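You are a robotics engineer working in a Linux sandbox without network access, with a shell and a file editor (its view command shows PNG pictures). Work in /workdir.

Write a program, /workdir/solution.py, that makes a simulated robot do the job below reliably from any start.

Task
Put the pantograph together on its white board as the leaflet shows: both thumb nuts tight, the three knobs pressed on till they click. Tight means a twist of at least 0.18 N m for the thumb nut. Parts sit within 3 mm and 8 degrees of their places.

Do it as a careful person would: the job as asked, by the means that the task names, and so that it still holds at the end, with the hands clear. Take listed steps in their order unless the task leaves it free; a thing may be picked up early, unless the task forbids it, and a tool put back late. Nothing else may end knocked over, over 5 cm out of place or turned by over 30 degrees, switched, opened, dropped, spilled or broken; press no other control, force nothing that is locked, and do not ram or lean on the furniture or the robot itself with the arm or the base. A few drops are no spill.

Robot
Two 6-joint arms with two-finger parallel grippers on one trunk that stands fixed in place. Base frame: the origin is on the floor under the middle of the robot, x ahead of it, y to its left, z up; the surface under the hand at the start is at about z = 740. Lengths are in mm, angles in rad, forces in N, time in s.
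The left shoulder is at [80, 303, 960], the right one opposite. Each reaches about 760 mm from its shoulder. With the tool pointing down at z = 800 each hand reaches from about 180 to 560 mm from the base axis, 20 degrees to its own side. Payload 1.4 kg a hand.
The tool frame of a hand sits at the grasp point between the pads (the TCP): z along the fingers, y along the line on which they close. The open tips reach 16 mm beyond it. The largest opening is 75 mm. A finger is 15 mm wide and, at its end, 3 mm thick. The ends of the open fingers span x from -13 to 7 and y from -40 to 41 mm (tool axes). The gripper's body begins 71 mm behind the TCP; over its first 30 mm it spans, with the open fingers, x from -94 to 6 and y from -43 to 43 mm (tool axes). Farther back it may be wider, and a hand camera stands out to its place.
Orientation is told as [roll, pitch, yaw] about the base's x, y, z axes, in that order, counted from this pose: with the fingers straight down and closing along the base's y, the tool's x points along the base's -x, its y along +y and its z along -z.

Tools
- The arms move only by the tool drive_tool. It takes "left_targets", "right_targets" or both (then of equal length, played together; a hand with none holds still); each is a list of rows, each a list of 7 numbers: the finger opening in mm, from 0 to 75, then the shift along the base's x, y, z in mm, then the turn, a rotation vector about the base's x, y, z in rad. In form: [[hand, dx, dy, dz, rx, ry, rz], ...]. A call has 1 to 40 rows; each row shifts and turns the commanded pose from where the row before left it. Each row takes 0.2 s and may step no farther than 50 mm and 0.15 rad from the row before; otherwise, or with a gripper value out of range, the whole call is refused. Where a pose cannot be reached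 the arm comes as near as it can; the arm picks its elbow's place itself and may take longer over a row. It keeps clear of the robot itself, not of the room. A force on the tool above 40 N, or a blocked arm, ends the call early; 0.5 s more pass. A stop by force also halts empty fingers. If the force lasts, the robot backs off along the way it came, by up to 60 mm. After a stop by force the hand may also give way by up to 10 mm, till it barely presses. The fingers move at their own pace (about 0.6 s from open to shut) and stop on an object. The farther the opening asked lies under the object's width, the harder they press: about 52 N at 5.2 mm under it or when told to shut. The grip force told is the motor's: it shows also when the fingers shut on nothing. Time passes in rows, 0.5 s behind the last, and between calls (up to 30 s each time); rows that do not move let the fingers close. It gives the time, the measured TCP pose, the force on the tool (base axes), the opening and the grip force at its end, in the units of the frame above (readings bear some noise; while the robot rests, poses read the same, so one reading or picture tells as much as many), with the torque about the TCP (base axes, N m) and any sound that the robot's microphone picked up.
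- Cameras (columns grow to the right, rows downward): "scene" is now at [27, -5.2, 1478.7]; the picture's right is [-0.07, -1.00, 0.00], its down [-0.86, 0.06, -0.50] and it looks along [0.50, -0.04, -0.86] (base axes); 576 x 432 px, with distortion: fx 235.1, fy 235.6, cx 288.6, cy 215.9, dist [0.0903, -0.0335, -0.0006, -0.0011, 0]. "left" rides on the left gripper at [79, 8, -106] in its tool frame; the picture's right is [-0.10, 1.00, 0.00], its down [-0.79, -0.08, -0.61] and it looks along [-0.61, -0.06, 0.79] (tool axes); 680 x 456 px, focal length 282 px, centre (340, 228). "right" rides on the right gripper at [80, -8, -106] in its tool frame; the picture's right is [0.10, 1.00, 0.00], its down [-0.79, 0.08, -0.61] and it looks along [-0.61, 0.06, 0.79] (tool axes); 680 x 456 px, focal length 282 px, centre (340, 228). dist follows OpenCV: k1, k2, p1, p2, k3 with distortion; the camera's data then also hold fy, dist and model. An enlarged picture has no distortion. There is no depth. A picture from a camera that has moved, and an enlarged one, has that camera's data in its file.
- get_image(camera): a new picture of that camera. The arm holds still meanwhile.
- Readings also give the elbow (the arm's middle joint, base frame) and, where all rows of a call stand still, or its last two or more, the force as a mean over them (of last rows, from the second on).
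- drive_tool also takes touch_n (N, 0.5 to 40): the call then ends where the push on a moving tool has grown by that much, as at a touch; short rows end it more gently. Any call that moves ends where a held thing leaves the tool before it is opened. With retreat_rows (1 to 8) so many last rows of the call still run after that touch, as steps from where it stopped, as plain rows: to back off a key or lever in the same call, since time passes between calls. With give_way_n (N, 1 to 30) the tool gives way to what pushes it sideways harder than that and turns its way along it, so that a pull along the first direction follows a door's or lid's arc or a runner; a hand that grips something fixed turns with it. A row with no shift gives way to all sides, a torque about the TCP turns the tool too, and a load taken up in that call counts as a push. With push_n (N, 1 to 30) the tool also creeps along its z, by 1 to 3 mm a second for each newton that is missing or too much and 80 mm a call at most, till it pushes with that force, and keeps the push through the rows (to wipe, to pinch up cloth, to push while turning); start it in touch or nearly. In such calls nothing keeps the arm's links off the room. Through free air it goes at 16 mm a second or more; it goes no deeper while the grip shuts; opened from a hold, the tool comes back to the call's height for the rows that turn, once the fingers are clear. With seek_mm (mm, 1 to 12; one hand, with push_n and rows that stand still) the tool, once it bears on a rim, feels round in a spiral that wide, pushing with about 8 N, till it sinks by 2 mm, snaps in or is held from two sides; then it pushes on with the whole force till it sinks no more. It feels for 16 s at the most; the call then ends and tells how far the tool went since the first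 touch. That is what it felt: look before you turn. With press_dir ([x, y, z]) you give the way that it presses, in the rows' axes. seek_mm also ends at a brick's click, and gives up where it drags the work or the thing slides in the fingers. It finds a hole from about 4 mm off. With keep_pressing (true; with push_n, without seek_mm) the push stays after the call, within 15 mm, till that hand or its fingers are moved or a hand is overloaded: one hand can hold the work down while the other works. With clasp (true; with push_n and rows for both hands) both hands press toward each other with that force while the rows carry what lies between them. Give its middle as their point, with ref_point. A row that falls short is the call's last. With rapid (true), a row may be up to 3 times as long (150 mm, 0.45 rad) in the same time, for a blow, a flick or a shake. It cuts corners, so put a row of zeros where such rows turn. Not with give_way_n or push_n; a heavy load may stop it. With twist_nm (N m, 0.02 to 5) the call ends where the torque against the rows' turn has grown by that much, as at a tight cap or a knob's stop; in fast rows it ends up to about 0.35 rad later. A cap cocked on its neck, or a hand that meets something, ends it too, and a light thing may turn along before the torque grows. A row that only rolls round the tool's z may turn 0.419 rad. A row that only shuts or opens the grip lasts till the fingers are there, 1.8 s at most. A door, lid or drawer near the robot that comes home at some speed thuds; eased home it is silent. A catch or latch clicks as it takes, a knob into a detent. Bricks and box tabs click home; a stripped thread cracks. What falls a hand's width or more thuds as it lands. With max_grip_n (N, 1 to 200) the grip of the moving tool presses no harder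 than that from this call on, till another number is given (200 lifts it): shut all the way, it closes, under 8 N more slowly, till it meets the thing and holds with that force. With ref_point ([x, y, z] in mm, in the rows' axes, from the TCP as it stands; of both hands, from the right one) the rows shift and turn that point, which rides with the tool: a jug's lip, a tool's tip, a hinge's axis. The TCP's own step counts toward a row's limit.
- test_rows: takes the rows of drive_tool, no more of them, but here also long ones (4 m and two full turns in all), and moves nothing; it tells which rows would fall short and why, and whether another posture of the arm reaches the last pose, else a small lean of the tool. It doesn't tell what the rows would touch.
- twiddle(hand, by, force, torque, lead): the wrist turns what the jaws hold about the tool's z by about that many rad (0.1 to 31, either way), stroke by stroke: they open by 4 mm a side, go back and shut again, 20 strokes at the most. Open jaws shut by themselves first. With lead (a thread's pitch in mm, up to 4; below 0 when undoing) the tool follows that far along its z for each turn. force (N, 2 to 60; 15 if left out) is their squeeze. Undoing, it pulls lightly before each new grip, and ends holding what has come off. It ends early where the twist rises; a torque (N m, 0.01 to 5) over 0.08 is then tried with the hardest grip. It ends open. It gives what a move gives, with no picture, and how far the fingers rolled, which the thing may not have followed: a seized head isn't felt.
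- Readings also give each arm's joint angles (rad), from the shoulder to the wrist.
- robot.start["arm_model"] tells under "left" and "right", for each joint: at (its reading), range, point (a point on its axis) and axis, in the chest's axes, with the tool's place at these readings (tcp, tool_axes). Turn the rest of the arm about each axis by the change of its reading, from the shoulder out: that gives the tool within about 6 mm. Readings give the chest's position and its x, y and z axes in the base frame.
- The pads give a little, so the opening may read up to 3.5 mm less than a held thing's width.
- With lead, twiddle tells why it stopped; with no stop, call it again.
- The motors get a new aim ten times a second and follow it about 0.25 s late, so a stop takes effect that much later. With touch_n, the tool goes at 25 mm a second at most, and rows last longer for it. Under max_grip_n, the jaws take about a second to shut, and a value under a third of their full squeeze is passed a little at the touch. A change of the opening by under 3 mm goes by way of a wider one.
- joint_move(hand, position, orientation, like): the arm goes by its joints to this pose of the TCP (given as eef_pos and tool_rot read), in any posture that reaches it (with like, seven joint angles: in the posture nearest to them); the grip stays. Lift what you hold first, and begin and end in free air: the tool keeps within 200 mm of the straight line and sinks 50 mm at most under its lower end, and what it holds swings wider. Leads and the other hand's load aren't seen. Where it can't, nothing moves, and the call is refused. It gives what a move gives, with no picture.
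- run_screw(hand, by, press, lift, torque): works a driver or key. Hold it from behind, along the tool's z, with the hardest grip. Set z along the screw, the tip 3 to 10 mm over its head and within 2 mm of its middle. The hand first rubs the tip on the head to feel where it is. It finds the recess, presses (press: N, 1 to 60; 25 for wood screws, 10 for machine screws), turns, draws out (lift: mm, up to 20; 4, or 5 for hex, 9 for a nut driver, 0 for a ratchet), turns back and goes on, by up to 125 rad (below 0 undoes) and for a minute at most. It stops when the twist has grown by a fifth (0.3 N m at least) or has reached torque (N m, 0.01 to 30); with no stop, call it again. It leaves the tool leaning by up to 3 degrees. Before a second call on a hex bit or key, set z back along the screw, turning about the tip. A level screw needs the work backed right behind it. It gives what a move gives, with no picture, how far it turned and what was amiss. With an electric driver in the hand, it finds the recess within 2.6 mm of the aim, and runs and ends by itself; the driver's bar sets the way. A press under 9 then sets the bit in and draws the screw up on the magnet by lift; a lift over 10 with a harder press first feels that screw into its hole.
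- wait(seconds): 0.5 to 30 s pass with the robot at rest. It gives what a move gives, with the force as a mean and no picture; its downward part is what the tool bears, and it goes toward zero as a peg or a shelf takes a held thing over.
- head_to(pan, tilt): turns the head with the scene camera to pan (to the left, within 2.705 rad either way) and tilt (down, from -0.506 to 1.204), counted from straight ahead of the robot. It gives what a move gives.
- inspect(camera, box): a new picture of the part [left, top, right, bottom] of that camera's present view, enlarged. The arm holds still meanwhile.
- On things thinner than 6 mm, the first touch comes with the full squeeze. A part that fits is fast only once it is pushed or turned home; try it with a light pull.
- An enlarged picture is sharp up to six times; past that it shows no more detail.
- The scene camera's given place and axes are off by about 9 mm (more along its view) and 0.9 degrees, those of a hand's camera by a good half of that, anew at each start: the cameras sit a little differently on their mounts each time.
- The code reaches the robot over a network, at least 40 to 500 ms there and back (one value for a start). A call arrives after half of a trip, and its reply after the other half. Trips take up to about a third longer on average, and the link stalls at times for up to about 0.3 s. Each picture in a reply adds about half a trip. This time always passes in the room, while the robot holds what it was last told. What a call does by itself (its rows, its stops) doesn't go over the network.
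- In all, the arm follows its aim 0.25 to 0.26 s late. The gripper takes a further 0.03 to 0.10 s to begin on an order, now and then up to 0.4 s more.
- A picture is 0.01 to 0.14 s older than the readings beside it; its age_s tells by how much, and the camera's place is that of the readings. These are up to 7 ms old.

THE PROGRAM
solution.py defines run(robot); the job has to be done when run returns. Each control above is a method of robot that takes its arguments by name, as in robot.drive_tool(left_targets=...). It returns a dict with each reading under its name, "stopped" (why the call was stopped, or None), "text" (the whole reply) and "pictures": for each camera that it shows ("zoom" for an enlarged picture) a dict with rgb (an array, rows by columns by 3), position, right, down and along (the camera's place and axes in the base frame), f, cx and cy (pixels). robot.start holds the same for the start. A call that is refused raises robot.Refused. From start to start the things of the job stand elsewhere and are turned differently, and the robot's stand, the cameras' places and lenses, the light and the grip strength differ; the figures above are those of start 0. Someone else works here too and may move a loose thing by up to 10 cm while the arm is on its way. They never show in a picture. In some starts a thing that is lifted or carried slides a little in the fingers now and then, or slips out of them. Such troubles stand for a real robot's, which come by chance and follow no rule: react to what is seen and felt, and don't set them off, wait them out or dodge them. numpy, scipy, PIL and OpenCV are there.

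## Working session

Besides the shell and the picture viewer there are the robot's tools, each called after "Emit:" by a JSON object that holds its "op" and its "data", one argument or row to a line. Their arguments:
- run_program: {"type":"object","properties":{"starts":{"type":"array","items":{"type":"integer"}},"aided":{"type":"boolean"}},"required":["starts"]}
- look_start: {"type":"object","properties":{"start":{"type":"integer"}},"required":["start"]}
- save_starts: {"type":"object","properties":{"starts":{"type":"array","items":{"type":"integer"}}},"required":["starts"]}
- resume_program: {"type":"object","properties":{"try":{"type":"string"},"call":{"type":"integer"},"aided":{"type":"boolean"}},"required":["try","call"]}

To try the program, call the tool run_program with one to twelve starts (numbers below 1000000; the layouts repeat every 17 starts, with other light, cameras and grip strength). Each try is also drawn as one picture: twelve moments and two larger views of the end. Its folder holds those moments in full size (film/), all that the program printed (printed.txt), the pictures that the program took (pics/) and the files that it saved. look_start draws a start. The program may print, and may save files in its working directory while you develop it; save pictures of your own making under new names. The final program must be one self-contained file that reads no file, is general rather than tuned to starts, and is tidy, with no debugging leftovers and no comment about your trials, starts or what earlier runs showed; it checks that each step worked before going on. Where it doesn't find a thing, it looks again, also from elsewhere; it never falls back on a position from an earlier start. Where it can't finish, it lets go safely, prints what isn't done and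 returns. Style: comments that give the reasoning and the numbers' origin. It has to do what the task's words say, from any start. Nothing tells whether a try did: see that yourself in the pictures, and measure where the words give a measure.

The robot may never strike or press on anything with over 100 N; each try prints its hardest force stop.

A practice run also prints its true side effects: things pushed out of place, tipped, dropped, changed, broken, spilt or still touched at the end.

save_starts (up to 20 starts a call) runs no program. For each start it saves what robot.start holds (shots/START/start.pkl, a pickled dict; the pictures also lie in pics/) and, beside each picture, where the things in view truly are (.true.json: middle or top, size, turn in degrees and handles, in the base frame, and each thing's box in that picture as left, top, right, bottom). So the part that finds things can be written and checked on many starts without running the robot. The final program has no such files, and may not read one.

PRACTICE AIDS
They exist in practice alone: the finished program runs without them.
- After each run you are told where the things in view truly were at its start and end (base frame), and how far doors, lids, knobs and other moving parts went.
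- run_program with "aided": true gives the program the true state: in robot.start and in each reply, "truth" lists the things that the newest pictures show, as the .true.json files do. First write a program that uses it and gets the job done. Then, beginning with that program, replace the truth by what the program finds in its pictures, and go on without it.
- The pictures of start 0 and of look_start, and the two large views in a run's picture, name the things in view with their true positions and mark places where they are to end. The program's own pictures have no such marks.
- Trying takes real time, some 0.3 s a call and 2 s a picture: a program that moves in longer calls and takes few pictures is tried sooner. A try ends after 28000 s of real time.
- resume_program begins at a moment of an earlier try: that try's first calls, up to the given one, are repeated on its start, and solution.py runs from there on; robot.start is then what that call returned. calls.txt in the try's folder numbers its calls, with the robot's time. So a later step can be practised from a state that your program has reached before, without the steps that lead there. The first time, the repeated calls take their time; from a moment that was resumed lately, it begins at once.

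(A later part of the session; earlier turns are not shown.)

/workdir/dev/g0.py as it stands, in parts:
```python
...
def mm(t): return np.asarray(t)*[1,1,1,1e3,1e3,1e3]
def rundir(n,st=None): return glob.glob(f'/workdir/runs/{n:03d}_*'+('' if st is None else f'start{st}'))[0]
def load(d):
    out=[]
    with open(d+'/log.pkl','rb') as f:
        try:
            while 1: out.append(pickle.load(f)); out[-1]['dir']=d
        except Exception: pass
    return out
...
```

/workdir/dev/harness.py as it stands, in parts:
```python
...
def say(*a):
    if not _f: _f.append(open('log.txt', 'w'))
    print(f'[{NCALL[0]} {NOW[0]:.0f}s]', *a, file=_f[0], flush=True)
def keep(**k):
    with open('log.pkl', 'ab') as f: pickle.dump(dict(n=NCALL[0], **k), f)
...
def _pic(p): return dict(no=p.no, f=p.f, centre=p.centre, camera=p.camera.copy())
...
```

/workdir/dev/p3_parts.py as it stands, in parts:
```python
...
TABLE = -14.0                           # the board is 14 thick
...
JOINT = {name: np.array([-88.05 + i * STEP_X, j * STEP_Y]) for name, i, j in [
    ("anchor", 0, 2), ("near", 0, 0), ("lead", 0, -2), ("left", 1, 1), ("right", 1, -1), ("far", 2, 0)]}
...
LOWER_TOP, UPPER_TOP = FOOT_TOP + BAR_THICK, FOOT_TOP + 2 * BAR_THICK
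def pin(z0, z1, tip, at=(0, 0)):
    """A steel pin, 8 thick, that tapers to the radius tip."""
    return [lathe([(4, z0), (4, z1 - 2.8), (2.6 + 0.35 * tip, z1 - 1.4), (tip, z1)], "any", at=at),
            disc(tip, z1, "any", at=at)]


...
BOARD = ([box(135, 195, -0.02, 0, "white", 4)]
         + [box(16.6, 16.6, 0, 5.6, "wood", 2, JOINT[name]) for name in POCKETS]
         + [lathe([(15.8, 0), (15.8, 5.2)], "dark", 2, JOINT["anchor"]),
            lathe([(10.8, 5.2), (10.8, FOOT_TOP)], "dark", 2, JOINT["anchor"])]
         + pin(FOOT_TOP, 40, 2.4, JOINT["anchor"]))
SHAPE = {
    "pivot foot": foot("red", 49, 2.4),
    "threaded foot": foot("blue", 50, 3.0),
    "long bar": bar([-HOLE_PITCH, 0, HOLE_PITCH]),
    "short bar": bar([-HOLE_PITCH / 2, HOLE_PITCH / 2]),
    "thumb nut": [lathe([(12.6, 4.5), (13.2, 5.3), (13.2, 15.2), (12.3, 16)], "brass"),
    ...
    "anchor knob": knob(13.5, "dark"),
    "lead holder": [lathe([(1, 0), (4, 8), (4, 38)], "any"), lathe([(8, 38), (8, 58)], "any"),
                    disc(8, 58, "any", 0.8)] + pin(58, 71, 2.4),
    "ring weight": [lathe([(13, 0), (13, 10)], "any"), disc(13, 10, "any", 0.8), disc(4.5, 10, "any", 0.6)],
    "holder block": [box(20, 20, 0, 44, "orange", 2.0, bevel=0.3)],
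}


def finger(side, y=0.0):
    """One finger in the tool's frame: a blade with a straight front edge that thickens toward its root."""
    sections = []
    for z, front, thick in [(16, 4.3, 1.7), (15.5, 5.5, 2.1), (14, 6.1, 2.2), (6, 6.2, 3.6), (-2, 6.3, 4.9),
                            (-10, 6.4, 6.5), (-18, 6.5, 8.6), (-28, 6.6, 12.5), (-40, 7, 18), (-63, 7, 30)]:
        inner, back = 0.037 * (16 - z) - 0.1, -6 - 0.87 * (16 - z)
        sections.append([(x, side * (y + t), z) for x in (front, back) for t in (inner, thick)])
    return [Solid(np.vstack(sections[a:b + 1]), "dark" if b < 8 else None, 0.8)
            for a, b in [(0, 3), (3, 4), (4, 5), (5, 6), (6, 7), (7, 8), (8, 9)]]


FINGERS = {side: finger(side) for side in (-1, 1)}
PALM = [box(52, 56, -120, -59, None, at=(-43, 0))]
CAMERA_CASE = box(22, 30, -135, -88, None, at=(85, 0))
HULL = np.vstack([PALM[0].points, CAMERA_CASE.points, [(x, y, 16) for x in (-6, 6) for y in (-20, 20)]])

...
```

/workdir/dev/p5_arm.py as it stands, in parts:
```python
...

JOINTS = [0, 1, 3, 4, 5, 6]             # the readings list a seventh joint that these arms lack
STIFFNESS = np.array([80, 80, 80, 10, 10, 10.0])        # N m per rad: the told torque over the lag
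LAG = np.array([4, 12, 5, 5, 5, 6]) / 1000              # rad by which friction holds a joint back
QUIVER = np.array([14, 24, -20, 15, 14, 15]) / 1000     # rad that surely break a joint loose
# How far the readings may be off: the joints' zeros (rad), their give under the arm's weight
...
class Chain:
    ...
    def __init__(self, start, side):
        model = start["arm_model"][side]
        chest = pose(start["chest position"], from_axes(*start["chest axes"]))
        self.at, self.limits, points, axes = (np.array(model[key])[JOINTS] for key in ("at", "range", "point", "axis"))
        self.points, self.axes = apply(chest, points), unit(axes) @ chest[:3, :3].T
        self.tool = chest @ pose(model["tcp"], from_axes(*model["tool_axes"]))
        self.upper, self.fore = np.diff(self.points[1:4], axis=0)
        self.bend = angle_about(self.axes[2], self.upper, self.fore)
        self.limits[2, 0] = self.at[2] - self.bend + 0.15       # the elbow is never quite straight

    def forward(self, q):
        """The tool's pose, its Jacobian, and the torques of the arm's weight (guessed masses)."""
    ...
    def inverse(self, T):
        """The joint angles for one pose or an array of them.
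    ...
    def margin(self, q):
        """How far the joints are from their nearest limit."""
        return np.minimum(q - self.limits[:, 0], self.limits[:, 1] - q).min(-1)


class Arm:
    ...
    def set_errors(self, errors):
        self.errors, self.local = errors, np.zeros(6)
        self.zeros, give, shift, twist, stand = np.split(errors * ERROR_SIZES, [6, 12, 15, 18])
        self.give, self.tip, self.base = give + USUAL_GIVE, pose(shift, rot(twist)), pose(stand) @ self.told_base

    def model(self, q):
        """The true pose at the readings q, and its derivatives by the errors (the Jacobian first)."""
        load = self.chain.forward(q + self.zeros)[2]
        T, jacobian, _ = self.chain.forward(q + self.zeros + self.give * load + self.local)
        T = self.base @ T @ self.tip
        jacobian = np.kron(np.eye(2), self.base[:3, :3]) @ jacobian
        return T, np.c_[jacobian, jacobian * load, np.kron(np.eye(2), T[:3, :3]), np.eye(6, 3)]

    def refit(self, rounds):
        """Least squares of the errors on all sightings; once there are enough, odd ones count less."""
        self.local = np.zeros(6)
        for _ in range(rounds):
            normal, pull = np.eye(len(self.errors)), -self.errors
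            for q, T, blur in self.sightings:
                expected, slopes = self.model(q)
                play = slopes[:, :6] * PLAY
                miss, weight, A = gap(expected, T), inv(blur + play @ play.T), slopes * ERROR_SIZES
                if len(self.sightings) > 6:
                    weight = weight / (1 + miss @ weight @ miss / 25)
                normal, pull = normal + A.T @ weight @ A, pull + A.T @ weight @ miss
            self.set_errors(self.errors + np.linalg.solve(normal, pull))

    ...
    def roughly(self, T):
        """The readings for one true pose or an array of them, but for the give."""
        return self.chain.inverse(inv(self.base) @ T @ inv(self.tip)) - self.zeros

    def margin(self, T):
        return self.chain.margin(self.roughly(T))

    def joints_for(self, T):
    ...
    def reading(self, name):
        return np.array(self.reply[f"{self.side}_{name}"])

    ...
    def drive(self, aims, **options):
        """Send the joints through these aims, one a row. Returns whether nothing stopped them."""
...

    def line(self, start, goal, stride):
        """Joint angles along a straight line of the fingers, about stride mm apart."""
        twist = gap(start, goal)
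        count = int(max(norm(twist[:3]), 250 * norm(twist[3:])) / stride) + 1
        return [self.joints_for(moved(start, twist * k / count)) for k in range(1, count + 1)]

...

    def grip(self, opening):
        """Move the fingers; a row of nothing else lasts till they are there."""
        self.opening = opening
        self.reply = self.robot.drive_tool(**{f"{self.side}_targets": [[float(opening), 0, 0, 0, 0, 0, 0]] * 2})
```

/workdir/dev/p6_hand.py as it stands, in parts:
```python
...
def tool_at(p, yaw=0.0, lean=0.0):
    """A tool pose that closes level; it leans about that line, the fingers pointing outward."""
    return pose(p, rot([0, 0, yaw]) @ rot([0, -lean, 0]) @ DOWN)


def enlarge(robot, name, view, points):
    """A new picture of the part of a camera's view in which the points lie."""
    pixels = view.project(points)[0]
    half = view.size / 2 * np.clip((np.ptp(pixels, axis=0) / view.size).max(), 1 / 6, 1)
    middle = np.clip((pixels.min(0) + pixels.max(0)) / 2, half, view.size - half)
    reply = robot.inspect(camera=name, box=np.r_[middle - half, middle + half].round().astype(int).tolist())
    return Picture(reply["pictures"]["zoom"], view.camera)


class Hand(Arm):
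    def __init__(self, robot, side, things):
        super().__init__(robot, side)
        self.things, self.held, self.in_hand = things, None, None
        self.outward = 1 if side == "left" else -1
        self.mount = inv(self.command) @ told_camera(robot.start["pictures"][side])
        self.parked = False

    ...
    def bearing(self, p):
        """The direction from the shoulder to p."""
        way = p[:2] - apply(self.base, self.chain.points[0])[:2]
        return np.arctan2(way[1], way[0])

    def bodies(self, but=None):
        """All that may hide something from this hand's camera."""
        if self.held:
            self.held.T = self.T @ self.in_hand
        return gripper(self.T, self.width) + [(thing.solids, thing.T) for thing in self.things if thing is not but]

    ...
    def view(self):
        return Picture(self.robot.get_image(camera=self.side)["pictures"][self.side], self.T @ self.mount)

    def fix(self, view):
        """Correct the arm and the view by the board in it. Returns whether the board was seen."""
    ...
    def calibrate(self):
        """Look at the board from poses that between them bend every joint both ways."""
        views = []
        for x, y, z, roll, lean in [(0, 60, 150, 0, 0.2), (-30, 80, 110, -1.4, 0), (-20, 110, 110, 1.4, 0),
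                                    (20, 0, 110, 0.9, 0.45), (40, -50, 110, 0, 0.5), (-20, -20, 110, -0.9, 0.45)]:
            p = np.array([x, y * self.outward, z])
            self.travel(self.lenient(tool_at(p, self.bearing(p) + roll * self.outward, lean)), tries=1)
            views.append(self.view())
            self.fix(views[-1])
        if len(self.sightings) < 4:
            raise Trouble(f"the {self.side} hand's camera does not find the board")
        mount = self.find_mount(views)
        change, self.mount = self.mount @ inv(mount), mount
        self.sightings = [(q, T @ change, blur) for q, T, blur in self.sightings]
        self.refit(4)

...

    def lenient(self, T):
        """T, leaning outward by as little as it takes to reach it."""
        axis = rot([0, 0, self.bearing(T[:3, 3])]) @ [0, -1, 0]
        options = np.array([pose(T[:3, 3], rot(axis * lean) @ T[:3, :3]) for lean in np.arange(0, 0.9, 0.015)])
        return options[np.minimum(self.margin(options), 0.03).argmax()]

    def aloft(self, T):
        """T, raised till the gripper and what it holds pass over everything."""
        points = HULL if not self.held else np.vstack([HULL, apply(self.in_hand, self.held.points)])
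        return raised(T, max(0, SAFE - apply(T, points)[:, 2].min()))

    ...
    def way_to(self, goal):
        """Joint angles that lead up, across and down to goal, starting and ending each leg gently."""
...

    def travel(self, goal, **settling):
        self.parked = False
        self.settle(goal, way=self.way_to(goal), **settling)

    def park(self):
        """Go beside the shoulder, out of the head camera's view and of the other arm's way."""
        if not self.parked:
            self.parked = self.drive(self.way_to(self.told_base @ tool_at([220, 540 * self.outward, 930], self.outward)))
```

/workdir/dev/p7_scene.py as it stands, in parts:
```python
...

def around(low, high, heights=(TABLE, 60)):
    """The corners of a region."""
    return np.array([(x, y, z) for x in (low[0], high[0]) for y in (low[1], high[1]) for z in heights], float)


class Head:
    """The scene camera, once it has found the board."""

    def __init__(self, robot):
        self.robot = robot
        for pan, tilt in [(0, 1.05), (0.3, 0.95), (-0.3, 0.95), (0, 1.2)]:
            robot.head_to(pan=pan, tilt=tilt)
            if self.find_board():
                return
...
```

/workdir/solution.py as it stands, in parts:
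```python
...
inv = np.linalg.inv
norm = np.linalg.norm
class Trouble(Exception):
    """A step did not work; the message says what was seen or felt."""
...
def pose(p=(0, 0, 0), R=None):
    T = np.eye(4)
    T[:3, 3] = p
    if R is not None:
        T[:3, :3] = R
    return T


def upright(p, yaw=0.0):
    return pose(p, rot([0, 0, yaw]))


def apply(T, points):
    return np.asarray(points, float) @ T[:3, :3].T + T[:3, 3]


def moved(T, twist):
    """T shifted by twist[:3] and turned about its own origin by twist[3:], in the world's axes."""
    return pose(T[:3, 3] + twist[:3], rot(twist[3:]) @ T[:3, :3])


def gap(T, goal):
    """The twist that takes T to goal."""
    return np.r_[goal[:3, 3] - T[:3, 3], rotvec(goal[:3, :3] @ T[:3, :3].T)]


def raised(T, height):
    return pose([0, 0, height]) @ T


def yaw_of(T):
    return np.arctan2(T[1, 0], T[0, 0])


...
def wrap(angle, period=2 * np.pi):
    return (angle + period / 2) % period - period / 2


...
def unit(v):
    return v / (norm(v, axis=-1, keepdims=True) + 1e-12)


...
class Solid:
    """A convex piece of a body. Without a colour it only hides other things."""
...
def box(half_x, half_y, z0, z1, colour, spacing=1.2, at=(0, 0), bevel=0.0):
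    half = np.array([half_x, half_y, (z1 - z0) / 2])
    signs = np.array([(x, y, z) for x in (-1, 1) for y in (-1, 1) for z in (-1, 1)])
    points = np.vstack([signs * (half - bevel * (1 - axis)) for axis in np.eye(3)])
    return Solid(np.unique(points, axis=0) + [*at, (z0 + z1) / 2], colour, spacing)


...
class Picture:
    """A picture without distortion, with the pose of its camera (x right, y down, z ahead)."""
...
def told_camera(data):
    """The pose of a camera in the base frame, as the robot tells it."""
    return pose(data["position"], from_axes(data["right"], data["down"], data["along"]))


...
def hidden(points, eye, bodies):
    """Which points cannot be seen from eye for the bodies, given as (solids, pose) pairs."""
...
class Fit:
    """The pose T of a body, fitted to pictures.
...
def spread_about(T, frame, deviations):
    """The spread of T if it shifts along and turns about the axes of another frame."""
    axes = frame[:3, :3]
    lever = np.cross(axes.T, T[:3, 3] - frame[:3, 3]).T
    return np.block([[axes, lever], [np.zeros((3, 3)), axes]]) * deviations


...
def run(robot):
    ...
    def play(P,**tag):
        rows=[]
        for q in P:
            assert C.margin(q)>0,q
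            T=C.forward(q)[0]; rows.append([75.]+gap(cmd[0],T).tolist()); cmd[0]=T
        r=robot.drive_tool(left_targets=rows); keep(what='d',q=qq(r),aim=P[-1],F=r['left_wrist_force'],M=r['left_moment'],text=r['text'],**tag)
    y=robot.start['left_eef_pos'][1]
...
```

```bash
cd /workdir/dev; python3 - <<'E'
s=open('p5_arm.py').read()
s=s.replace("self.bend + 0.15       # the elbow is never quite straight","self.bend + 0.3        # a straighter arm does not come to rest")
s=s.replace("QUIVER = np.array([14, 24, -20, 15, 14, 15])","QUIVER = np.array([20, 36, -30, 22, 20, 22])")
s=s[:s.index('    def line(')]+'''    def lead(self, q, way):
        """What to add to the aims so that friction does not bend a move of the fingers along way."""
        rates = np.linalg.solve(self.model(q)[1][:, :6], np.r_[unit(np.asarray(way, float)), 0, 0, 0])
        return LAG * np.tanh(rates / 0.001)

    def bearing_down(self, q, force):
        """What to add to the aims so that the soft joints press straight down, and not sideways."""
        T, slopes = self.model(q)
        down = np.array([0, 0, -force / 1000])
        return np.r_[down, np.cross(PINCH * T[:3, 2], down)] @ slopes[:, :6] / STIFFNESS

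    def rise(self, height):
        """Go straight up."""
        start, count = self.T, int(height / 5) + 2
        aims = [self.joints_for(raised(start, z)) for z in np.linspace(0, height, count)]
        self.drive(aims + self.lead(self.q, [0, 0, 1]))

    def settle(self, q, within=None, tries=4, way=()):
        """Come to rest at the joint angles q, in free air.

        Friction stops the joints millimetres short. A quiver that dies away leaves each near the
        middle of its dead band, and what then remains is taken to be an offset of the command.
        The shoulder, which bears the whole arm, stays the least sure. It mostly moves the fingers
        up and down, which lower() sees to, so its share of the miss is not counted.
        """
        for _ in range(tries):
            if not self.drive([*way, *(q + QUIVER * (-1) ** k * (1 - k / 13) for k in range(14))]):
                raise Trouble(f"the {self.side} arm met something: {self.reply['stopped']}")
            way, off, jacobian = (), self.q - q, self.model(q)[1][:, :6]
            self.command = self.chain.forward(q + 0.6 * off)[0]
            miss = jacobian @ off
            aside = miss - jacobian[:, 1] * miss[2] / jacobian[2, 1]
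            if abs(miss[2]) < 6 and (within is None or norm(aside * [1, 1, 0, 30, 30, 80]) < within):
                break

    def hover(self, entry, height):
        """The joint angles from which the shoulder alone swings the fingers down to entry."""
        q = self.joints_for(entry)
        return q + np.eye(6)[1] * height / self.model(q)[1][2, 1]

    def lower(self, goal, force=2.0, entry=None, shake=0.0, within=0.8):
        """Go down to goal in short steps, bearing down with at most that force; returns the height left.

        Above the height entry, if given, only the shoulder moves, as in hover(). shake is the share
        of a quiver that keeps a part from sticking on its pin.
        """
        lever = -self.model(self.q)[1][2, 1]
        spare = 0.6 * LAG[1]        # the shoulder may need this much more before anything is touched
        extra, left = 0.0, self.T[2, 3] - goal[2, 3]
        while left > within and extra < spare + force * lever / 1000 / STIFFNESS[1]:
            floor = entry if entry is not None and left > entry else 0
            height = max(0, min(left - 3, max(floor + 6, left - 15)))
            if entry is not None and left > entry:
                aim = self.hover(raised(goal, entry), height - entry) + np.eye(6)[1] * LAG[1]
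            else:
                aim = self.joints_for(raised(goal, height))
                aim += self.lead(aim, [0, 0, -1])
            aim += self.bearing_down(aim, max(extra - spare, 0) * 1000 * STIFFNESS[1] / lever)
            aim[1] += min(extra, spare)
            aims = np.linspace(self.aim, aim, int((left - height) / 3) + (6 if shake else 3))[1:]
            aims[:-1] += shake * QUIVER * (-1) ** np.arange(len(aims) - 1)[:, None]
            if not self.drive(aims):
                break
            left = self.T[2, 3] - goal[2, 3]
            extra += np.clip(0.8 * (left - height) / lever, -0.008, 0.008) + 0.002 * (left - height > 0.5)
        return self.T[2, 3] - goal[2, 3]

    def relax(self):
        """Stop pressing on whatever the hand touches."""
        self.drive(np.linspace(self.aim, self.q, 4)[1:])

'''+s[s.index('    def grip('):]
s=s.replace("JOINTS = [0","PINCH = 10.0                            # things are held this far beyond the TCP, 6 from the tips\nJOINTS = [0")
open('p5_arm.py','w').write(s)

s=open('p6_hand.py').read()
s=s.replace('''        self.mount = inv(self.command) @ told_camera(robot.start["pictures"][side])''','''        self.mount = self.told_mount = inv(self.command) @ told_camera(robot.start["pictures"][side])''')
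s=s.replace('''        return Picture(self.robot.get_image(camera=self.side)["pictures"][self.side], self.T @ self.mount)
''','''        """A picture of the hand's camera, taken anew if the arm has swayed since its last reading."""
        for _ in range(4):
            data = self.robot.get_image(camera=self.side)["pictures"][self.side]
            if norm(gap(self.chain.forward(self.q)[0] @ self.told_mount, told_camera(data))[:3]) < 1.8:
                break
            self.drive([self.aim] * 3)
        return Picture(data, self.T @ self.mount)

    def close_up(self, view, thing, T, margin):
        """The view, and an enlarged one of the thing at the pose T."""
        low, high = thing.points.min(0) - margin, thing.points.max(0) + margin
        if "bar" in thing.kind:     # only the piece before the fingers is near enough to tell more
            middle = apply(inv(T) @ self.T, [20, 0, PINCH])[0]
            low[0], high[0] = middle - 35, middle + 35
        return [view, enlarge(self.robot, self.side, view, apply(T, around(low, high, (low[2], high[2]))))]
''')
s=s.replace("self.travel(self.lenient(tool_at(p, self.bearing(p) + roll * self.outward, lean)), tries=1)","self.travel(self.lenient(tool_at(p, self.bearing(p) + roll * self.outward, lean), 0.25))")
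s=s.replace("def lenient(self, T):","def lenient(self, T, margin=0.02):").replace("self.margin(options), 0.03)","self.margin(options), margin)")
s=s.replace('''    def travel(self, goal, **settling):
        self.parked = False
        self.settle(goal, way=self.way_to(goal), **settling)''','''    def travel(self, goal):
        self.parked, way = False, self.way_to(goal)
        self.settle(way[-1], way=way)

    def shift(self, q, within=None):
        """A short move through free air."""
        rows = int(norm(gap(self.T, self.model(q)[0]) * [1, 1, 1, 200, 200, 200]) / 15) + 2
        self.settle(q, within, way=np.linspace(self.aim, q, rows)[1:])''')
open('p6_hand.py','w').write(s)
s=open('p7_scene.py').read()
a=s[s.index('def around('):s.index('class Head')]
open('p7_scene.py','w').write(s.replace(a,''))
s=open('p6_hand.py').read(); open('p6_hand.py','w').write(s.replace('def enlarge(',a+'def enlarge('))
s=open('p3_parts.py').read()
s=s.replace('''2.0, bevel=0.3)],
}
''','''2.0, bevel=0.3)],
    # An A3 sheet that leans back by 30 degrees, as a flight of steps; its origin is on its lower edge.
    "leaflet": [box(5, 212, 0, 5 + 1.73 * (x + 5), None, at=(x, 0)) for x in range(0, 160, 10)],
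}
SHEET = [Solid([(x + dx, y, z) for x, z in [(0, 3), (149, 260)] for y in (-210, 210) for dx in (0, 1)], "white", 8)]


class Thing:
    """A thing on the table, with its pose T; placed tells that it is part of the pantograph by now."""

    def __init__(self, kind, T):
        self.kind, self.T, self.solids, self.placed = kind, T, SHAPE[kind], False
        self.points = np.vstack([solid.points for solid in self.solids])
        self.middle = (self.points.min(0) + self.points.max(0)) / 2

    @property
    def centre(self):
        return apply(self.T, self.middle)
''')
s=s.replace("CAMERA_CASE = box(22, 30, -135, -88, None, at=(85, 0))","CAMERA_CASE = Solid([(x, y, z) for x, z in [(91, -97), (106, -117), (82, -135), (67, -115)] for y in (-25, 25)])")
open('p3_parts.py','w').write(s)
E
cat > p8_plan.py <<'E'
# ---------------------------------------------------------------------------------------------
# Choosing hands and grasps
# ---------------------------------------------------------------------------------------------

# For each kind: its width where it is held, the height of the fingertips above its bottom, and
# in how many turns about its axis it looks the same (36 stands for round).
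HOLD = {"pivot foot": (8, 24, 4), "threaded foot": (8, 24, 4), "long bar": (20, 1, 2), "short bar": (20, 1, 2),
        "thumb nut": (27, 3.5, 36), "pivot knob": (20, 4, 36), "anchor knob": (27, 4, 36),
        "lead holder": (16, 42, 36), "ring weight": (26, 1.5, 36)}
GAPE = 16.0             # the fingers open this much wider than the thing
EASY_LEAN = 0.22        # the wrist is then right above the fingertips, and a push does not bend it
DETOUR = 1.2            # the cost of setting a thing down on the way, in the units of Planner.costs


def gripper_points(width):
    """Points a few mm apart on the fingers, the palm and the camera, in the tool's frame."""
    points = [(x, side * (width / 2 + t), z) for z in np.arange(16, -60, -4.0) for side in (-1, 1)
              for x in np.linspace(6, -6 - 0.87 * (16 - z), 4 + int(16 - z) // 8)
              for t in (0, np.interp(-z, [-16, 18, 63], [2, 9, 30]))]
    points += [(x, y, -59) for x in np.linspace(-95, 9, 12) for y in np.linspace(-56, 56, 13)]
    points += [(x, y, z) for x, z in [(67, -115), (79, -106), (91, -97), (99, -107), (106, -117)] for y in range(-25, 26, 10)]
    return np.array(points)


def grasps(kind):
    """Poses of the tool in the thing's frame, as an array [grasp, equal turn], and their leans."""
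    _, tips, turns = HOLD[kind]
    yaws = np.radians(np.arange(0, 90, 10)) if turns == 4 else [0]
    # A long bar is held just behind its middle hole, which the camera then sees.
    shift = {"long bar": 26, "short bar": -8}.get(kind, 0)
    options = [(lean, yaw) for lean in EASY_LEAN + 0.075 * np.arange(-3, 10) for yaw in yaws]
    poses = [tool_at([shift, 0, tips + 6 * np.cos(lean) + 5 * abs(np.sin(lean))], yaw, lean) @ pose([1, 0, -PINCH])
             for lean, yaw in options]
    equal = [upright([0, 0, 0], 2 * np.pi * k / turns) for k in range(turns)]
    return np.array(equal)[None] @ np.array(poses)[:, None], np.array(options)[:, 0]


class Planner:
    """Rates the grasps of one thing among the others."""
    CELL, CORNER, CELLS = 2.0, np.array([-500, -800]), (550, 800)
    TIGHT = {2: np.inf, 4: 1.2, 7: 0.5, 11: 0.25}           # the cost of coming nearer than so many mm

    def __init__(self, thing, things):
        self.thing = thing
        self.grasps, self.leans = grasps(thing.kind)
        self.points = gripper_points(HOLD[thing.kind][0] + GAPE)
        self.others = [(other.solids, other.T) for other in things if other is not thing]
        # All moves near things are straight up or down, so a map of heights tells what is free.
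        heights = np.full(self.CELLS, TABLE, np.float32)
        pieces = [apply(T, solid.points) for solids, T in self.others + [(BOARD, np.eye(4))] for solid in solids]
        for points in sorted(pieces, key=lambda points: points[:, 2].max()):
            cv2.fillConvexPoly(heights, cv2.convexHull(np.int32(self.cells(points))[::-1].T.copy()), points[:, 2].max())
        self.widened = {r: cv2.dilate(heights, cv2.getStructuringElement(cv2.MORPH_ELLIPSE, (r | 1, r | 1)))
                        for r in self.TIGHT}

    def cells(self, points):
        cells = ((points[..., :2] - self.CORNER) / self.CELL).round().astype(int).clip(0, np.array(self.CELLS) - 1)
        return cells[..., 0], cells[..., 1]

    def crowding(self, points):
        """The cost of the nearest approach of each set of points to the other things."""
        cells = self.cells(points)
        return sum(np.where((points[..., 2] < self.widened[r][cells] - 1).any(-1), cost, 0) for r, cost in self.TIGHT.items())

    def costs(self, hand, T):
        """For each grasp and equal turn, how awkward it is for the hand with the thing at T."""
        tools = T @ self.grasps
        q = hand.roughly(tools)
        able = np.minimum(hand.chain.margin(q), hand.margin(raised(tools, 45))) > 0.02
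        able &= (abs(q[..., 5]) < 1.9) & (tools[..., 2, 2] < -0.5)
        cost = 2.5 * np.maximum(1 - q[..., 2], 0) + 0.1 * q[..., 5] ** 2 + 0.5 * (q[..., 4] - np.pi / 2) ** 2
        cost[~able] = np.inf
        for index in zip(*np.nonzero(able)):
            cost[index] += self.crowding(apply(tools[index], self.points))
        eyes = (tools[able] @ hand.mount)[:, :3, 3]
        cost[able] += 1.5 * hidden(eyes, apply(T, self.thing.middle + [0, 0, 5]), self.others)
        return cost

    def leg(self, hand, starts, ends, strain):
        """The best grasp for both ends of a carry: its cost, the hand, the grasp as at each end."""
        total = starts.min(1) + ends.min(1) + strain * abs(self.leans - EASY_LEAN)
        best = total.argmin()
        return total[best], hand, self.grasps[best, starts[best].argmin()], self.grasps[best, ends[best].argmin()]

    def plan(self, hands, target, stops, strain):
        """The next carry toward target: hand, grasp to take it with, grasp to leave it with, and where.

        That is the target itself, or else one of the stops, from which it goes on with another grasp
        or hand. strain is the cost of leaning at the target, for each rad.
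        """
        starts = {hand: self.costs(hand, self.thing.T) for hand in hands}
        ends = {hand: self.costs(hand, target) for hand in hands}
        first = operator.itemgetter(0)
        plans = [(*self.leg(hand, starts[hand], ends[hand], strain), target) for hand in hands]
        least = (min(self.leg(hand, starts[hand], np.zeros((1, 1)) * self.leans[:, None], 1)[0] for hand in hands)
                 + min(self.leg(hand, ends[hand], np.zeros((1, 1)) * self.leans[:, None], strain)[0] for hand in hands))
        for stop in stops if min(plans, key=first)[0] > least + DETOUR else []:
            if self.crowding(apply(stop, self.thing.points)) == 0:
                there = {hand: self.costs(hand, stop) for hand in hands}
                to = min((self.leg(hand, starts[hand], there[hand], 1) for hand in hands), key=first)
                on = min((self.leg(hand, there[hand], ends[hand], strain) for hand in hands), key=first)
                plans.append((to[0] + on[0] + DETOUR, *to[1:], stop))
        cost, *plan = min(plans, key=first)
        if cost == np.inf:
            raise Trouble(f"no hand can get at the {self.thing.kind}")
        return plan


E
cat > p9_job.py <<'E'
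# ---------------------------------------------------------------------------------------------
# The job
# ---------------------------------------------------------------------------------------------

class Job:
    def __init__(self, robot):
        self.robot, self.things, self.on = robot, [], {}
        self.hands = [Hand(robot, side, self.things) for side in ("left", "right")]

    def sight(self, hand, thing, doubt):
        """Look at a loose thing. A small miss is put down to the arm, which is less sure than the survey."""
        view = hand.view()
        turn = 0 if HOLD[thing.kind][2] == 36 else 0.02 * doubt if "foot" in thing.kind else 0.005 * doubt
        fit = Fit(hand.close_up(view, thing, thing.T, 3 * doubt), thing.solids, thing.T, [doubt, doubt, 0.6 * doubt, 0.004, 0.004, turn], hand.bodies(thing))
        say('sight',thing.kind,round(fit.support,2),fit.count,mm(gap(thing.T,fit.T)),fit.doubt[:3])
        if fit.support < 0.55:
            raise Trouble(f"the {thing.kind} is not where it was")
        offset = thing.T[:3, 3] - fit.T[:3, 3]
        hand.drift += offset
        thing.T = moved(thing.T, np.r_[np.zeros(5), gap(thing.T, fit.T)[5]])

    def pick(self, hand, thing, grasp):
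        width, tips, _ = HOLD[thing.kind]
        hand.opening = width + GAPE
        hand.travel(hand.lenient(hand.aloft(thing.T @ grasp @ pose([0, 0, -40]))))
        self.sight(hand, thing, 6)
        clear = thing.points[:, 2].max() - tips + 12
        hand.shift(hand.joints_for(raised(thing.T @ grasp, clear)), 1.5)
        self.sight(hand, thing, 2)
        goal = thing.T @ grasp
        if norm(gap(hand.T, goal)[:2]) > 2.5:
            hand.shift(hand.joints_for(raised(goal, clear)), 1.5)
        left=hand.lower(goal)
        say('at grasp',mm(gap(hand.T,goal)))
        hand.grip(0)
        say('width',hand.width,hand.reading('finger_force'))
        if not width - 5 < hand.width < width + 2:
            raise Trouble(f"the fingers closed to {hand.width} mm on the {thing.kind}")
        hand.held, hand.in_hand = thing, inv(hand.T) @ thing.T
        hand.in_hand[1, 3] = 0
        hand.rise(45 if thing.kind == "lead holder" else 20)

    def measure(self, hand, doubt):
        thing, view = hand.held, hand.view()
        ok=hand.fix(view)
        T = hand.T @ hand.in_hand
        spread = spread_about(T, hand.T @ pose([0, 0, PINCH]), doubt * np.array([1, 0.4, 1, 0.01, 0.02, 0.005]))
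        if "foot" in thing.kind:
            spread = np.c_[spread, np.r_[0, 0, 0, T[:3, 2] * 0.05 * doubt]]
        fit = Fit(hand.close_up(view, thing, T, 6), thing.solids, T, spread, hand.bodies(thing))
        say('measure',ok,round(fit.support,2),fit.count,mm(gap(hand.in_hand,inv(hand.T)@fit.T)),mm(fit.doubt),hand.width)
        if fit.support < 0.5:
            raise Trouble(f"the {thing.kind} is not seen in the fingers")
        hand.in_hand = inv(hand.T) @ fit.T

    def tool_for(self, hand, target, grasp):
        """The pose of the tool that brings what it holds to target, turned as near to the grasp as may be."""
        turns = HOLD[hand.held.kind][2]
        off = yaw_of(grasp @ hand.in_hand)
        return target @ upright([0, 0, 0], off - (0 if turns == 36 else wrap(off, 2 * np.pi / turns))) @ inv(hand.in_hand)

    def put(self, hand, target, grasp, entry, enough=2.0):
        """entry: the height above the target at which the thing meets its pin or hole."""
        hand.travel(hand.model(hand.hover(raised(self.tool_for(hand, target, grasp), entry), 14))[0])
        for attempt in range(6):
            self.measure(hand, 1.5)
            goal = self.tool_for(hand, target, grasp)
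            hand.shift(hand.hover(raised(goal, entry), 11), 0.7)
            hand.fix(hand.view())
            say('aside',mm(hand.aside(hand.hover(raised(goal, entry), 11))))
            if norm(hand.aside(hand.hover(raised(goal, entry), 11))[:2]) > 0.9:
                hand.shift(hand.hover(raised(goal, entry), 11), 0.7)
            depth = min(entry, 5)
            left = hand.lower(raised(goal, entry - depth), entry=depth)
            say('entered',mm(gap(hand.T,raised(goal,entry))),hand.reading('wrist_force'))
            left = hand.lower(goal, force=3, shake=0.3)
            say('down',mm(gap(hand.T,goal)),hand.reading('wrist_force'))
            if left < enough:
                return goal
            hand.rise(entry - left + 14)
        raise Trouble(f"the {hand.held.kind} does not go into its place")

    def release(self, hand):
        thing = hand.held
        thing.T, hand.held = hand.T @ hand.in_hand, None
        hand.relax()
        hand.grip(HOLD[thing.kind][0] + GAPE)
        hand.rise(30)

    def check(self, hand, thing, target):
        view = hand.view()
        hand.fix(view)
        fit = Fit(hand.close_up(view, thing, target, 8), thing.solids, target, [1.5, 1.5, 2, 0.02, 0.02, 0.03], hand.bodies(thing) + [(BOARD, np.eye(4))])
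        say('check',thing.kind,round(fit.support,2),fit.count,mm(gap(target,fit.T)),mm(fit.doubt))
        thing.T = target

    def fetch(self, kind, target, entry, strain=1.0, enough=2.0):
        thing = min((t for t in self.things if t.kind == kind and not t.placed), key=lambda t: norm(t.centre - target[:3, 3]))
        stops = [upright([x, y, 0]) for x, y in [(6, 0), (-100, -75), (-100, 70), (-50, -160)]]
        if "bar" in kind:
            stops = [upright([6 - 0.77 * s, 0.64 * s, LOWER_TOP], yaw_of(target)) for s in (0, 13, 26)]
        while True:
            hand, first, last, place = Planner(thing, self.things).plan(self.hands, target, stops, strain)
            say('PLAN',kind,hand.side,thing.T[:3,3],place[:3,3],round(np.arccos(-first[2,2]),2),hand.roughly(thing.T@first)[[2,5]],hand.roughly(place@last)[[2,5]])
            for other in self.hands:
                if other is not hand:
                    other.park()
            self.pick(hand, thing, first)
            if place is target:
                return hand, thing, self.put(hand, target, last, entry, enough)
            hand.travel(raised(self.tool_for(hand, place, last), 14))
            self.measure(hand, 1.5)
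            hand.shift(hand.joints_for(raised(self.tool_for(hand, place, last), 11)))
            hand.lower(raised(self.tool_for(hand, place, last), -1))
            self.release(hand)
            self.check(hand, thing, place)
            stops = []

    def lay(self, kind, target, entry):
        hand, thing, _ = self.fetch(kind, target, entry)
        self.release(hand)
        self.check(hand, thing, target)
        thing.placed = True

    def foot(self, kind, joint):
        self.lay(kind, upright([*JOINT[joint], 0]), 5.6)

    def bar(self, kind, a, b, z):
        way = JOINT[b] - JOINT[a]
        self.lay(kind, upright([*(JOINT[a] + way / 2), z], np.arctan2(way[1], way[0])), 49.5 - z)


E
python3 - <<'E'
s=open('p5_arm.py').read()
s=s.replace('''            way, off, jacobian = (), self.q - q, self.model(q)[1][:, :6]
            self.command = self.chain.forward(q + 0.6 * off)[0]
            miss = jacobian @ off
            aside = miss - jacobian[:, 1] * miss[2] / jacobian[2, 1]
            if abs(miss[2]) < 6 and (within is None or norm(aside * [1, 1, 0, 30, 30, 80]) < within):
                break
''','''            way, miss = (), self.aside(q)
            self.command = self.chain.forward(q + 0.6 * (self.q - q))[0]
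            if abs(miss[2]) < 6 and (within is None or norm(miss * [1, 1, 0, 30, 30, 80]) < within):
                break

    def aside(self, q):
        """How far the fingers are from their pose at q: in height, and sideways once the shoulder has made that good."""
        jacobian = self.model(q)[1][:, :6]
        miss = jacobian @ (self.q - q)
        return miss - jacobian[:, 1] * [1, 1, 0, 1, 1, 1] * miss[2] / jacobian[2, 1]
''')
s=s.replace("T = self.base @ T @ self.tip","T = pose(self.drift) @ self.base @ T @ self.tip").replace("inverse(inv(self.base) @ T","inverse(inv(pose(self.drift) @ self.base) @ T")
s=s.replace("self.errors, self.local = errors, np.zeros(6)","self.errors = errors\n        self.forget_place()").replace("        self.local = np.zeros(6)\n","        self.forget_place()\n")
s=s.replace("    def model(self, q):",'''    def forget_place(self):
        """Drop the corrections (of the joints, of the position) that hold only where they were seen."""
        self.local, self.drift = np.zeros(6), np.zeros(3)

    def model(self, q):''')
open('p5_arm.py','w').write(s)
s=open('p6_hand.py').read(); open('p6_hand.py','w').write(s.replace("self.local = np.zeros(6)","self.forget_place()"))
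E
cat > e7.py <<'E'
def save(job,i):
    st=dict(i=i,n=NCALL[0],things=[(t.kind,t.T,t.placed) for t in job.things],hands=[{k:v for k,v in h.__dict__.items() if k not in('robot','things','chain','held')} for h in job.hands],chains=[h.chain.__dict__ for h in job.hands],view=job.head.view.__dict__,start=job.start0)
    pickle.dump(st,open(f'state{i}.pkl','wb')); say('STATE',i)
def restore(robot,f):
    st=pickle.load(open(f,'rb')); robot.start=st['start']; job=Job(robot); job.start0=st['start']; NCALL[0]=st['n']
    for k,T,p in st['things']: job.things.append(Thing(k,T)); job.things[-1].placed=p
    for h,d in zip(job.hands,st['hands']): h.__dict__.update(d)
    job.head=Head.__new__(Head); job.head.robot=robot; job.head.view=Picture.__new__(Picture); job.head.view.__dict__.update(st['view'])
    return job,st['i']
def begin(robot):
    job=Job(robot); job.start0=robot.start
    for h in job.hands: h.told_base=pose([-400,0,-754]); h.set_errors(h.errors); h.park()
    head=job.head=Head(robot); b=inv(head.base)[:3,3]; bc=np.r_[47+50*round((b[0]-47)/50),40+50*round((b[1]-40)/50),754]; say(b,bc)
    tiles=[head.enlarge((x,y),(x+260,y+370)) for x in(-280,-70,140) for y in(-650,-340,-30,280)]
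    tiles+=[head.enlarge((-300,150),(300,700)),enlarge(robot,'scene',head.view,around((135,-260),(400,260),(-14,270)))]
    keep(what='tiles',pics=[_pic(p) for p in tiles],base=head.base,bc=bc)
    F=max((Fit(tiles[-1:],SHEET,upright([x,0,TABLE],y),[15,20,0,0,0,.08]) for x in(195,235) for y in(-.15,0,.15)),key=lambda f:f.support); say('leaflet',F.support,F.T[:3,3],yaw_of(F.T))
    job.things.append(Thing('leaflet',F.T))
    for t in robot.start['truth']:
        if t['name'] in HOLD:
            job.things.append(Thing(t['name'],upright(np.r_[t['centre'][:2],t['foot_top_z'][0]]-bc,np.radians(t['yaw']))))
            if t['name']=='lead holder': job.things.append(Thing('holder block',raised(job.things[-1].T,-6)))
    for h in job.hands:
        h.told_base=head.base; h.set_errors(h.errors); h.calibrate(); say(h.side,len(h.sightings),h.errors)
        if h.side=='left': h.park()
    return job,0
def run(robot):
    job,i0=restore(robot,RESUME) if RESUME else begin(robot)
    steps=[(job.foot,'pivot foot','far'),(job.foot,'threaded foot','left'),(job.foot,'threaded foot','right'),(job.foot,'pivot foot','near'),
     (job.bar,'long bar','anchor','far',20),(job.bar,'short bar','near','right',20),(job.bar,'short bar','near','left',29),(job.bar,'long bar','lead','far',29)]
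    for i,(f,*a) in list(enumerate(steps))[i0:]:
        save(job,i); f(*a)
    save(job,len(steps))
RESUME=None
E
cat p[1-9]_*.py e7.py harness.py > ../solution.py; cat > a.py <<'E'
from g0 import *
import time
L=load(rundir(8))
class R: start=L[0]['start']
job=Job(R); bc=np.array([497,40,754.])
for h in job.hands: h.told_base=pose(-bc); h.set_errors(h.errors)
for t in R.start['truth']:
    if t['name'] in HOLD: job.things.append(Thing(t['name'],upright(np.r_[t['centre'][:2],t['foot_top_z'][0]]-bc,np.radians(t['yaw']))))
job.things.append(Thing('leaflet',upright([215,0,-14],-.15)))
for t in job.things[:-1]:
    t0=time.time()
    try:
        h,a,b,p=Planner(t,job.things).plan(job.hands,upright([*JOINT['left'],20],-.69*('bar' in t.kind)),[upright([x, y, 0]) for x, y in [(6, 0), (-100, -75), (-100, 70), (-50, -160)]],1)
        print(t.kind,h.side,p[:3,3],round(np.arccos(-a[2,2]),2),h.roughly(t.T@a),h.roughly(p@b),round(time.time()-t0,2))
    except Trouble as e: print(e)
E
python3 a.py
```

```text
Traceback (most recent call last):
  File "/workdir/dev/a.py", line 13, in <module>
    h,a,b,p=Planner(t,job.things).plan(job.hands,upright([*JOINT['left'],20],-.69*('bar' in t.kind)),[upright([x, y, 0]) for x, y in [(6, 0), (-100, -75), (-100, 70), (-50, -160)]],1)
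            ~~~~~~~~~~~~~~~~~~~~~~~~~~^^^^^^^^^^^^^^^^^^^^^^^^^^^^^^^^^^^^^^^^^^^^^^^^^^^^^^^^^^^^^^^^^^^^^^^^^^^^^^^^^^^^^^^^^^^^^^^^^^^^^^^^^^^^^^^^^^^^^^^^^^^^^^^^^^^^^^^^^^^^^^^^^
  File "/workdir/dev/p8_plan.py", line 93, in plan
    first = operator.itemgetter(0)
            ^^^^^^^^
NameError: name 'operator' is not defined. Did you forget to import 'operator'?
```

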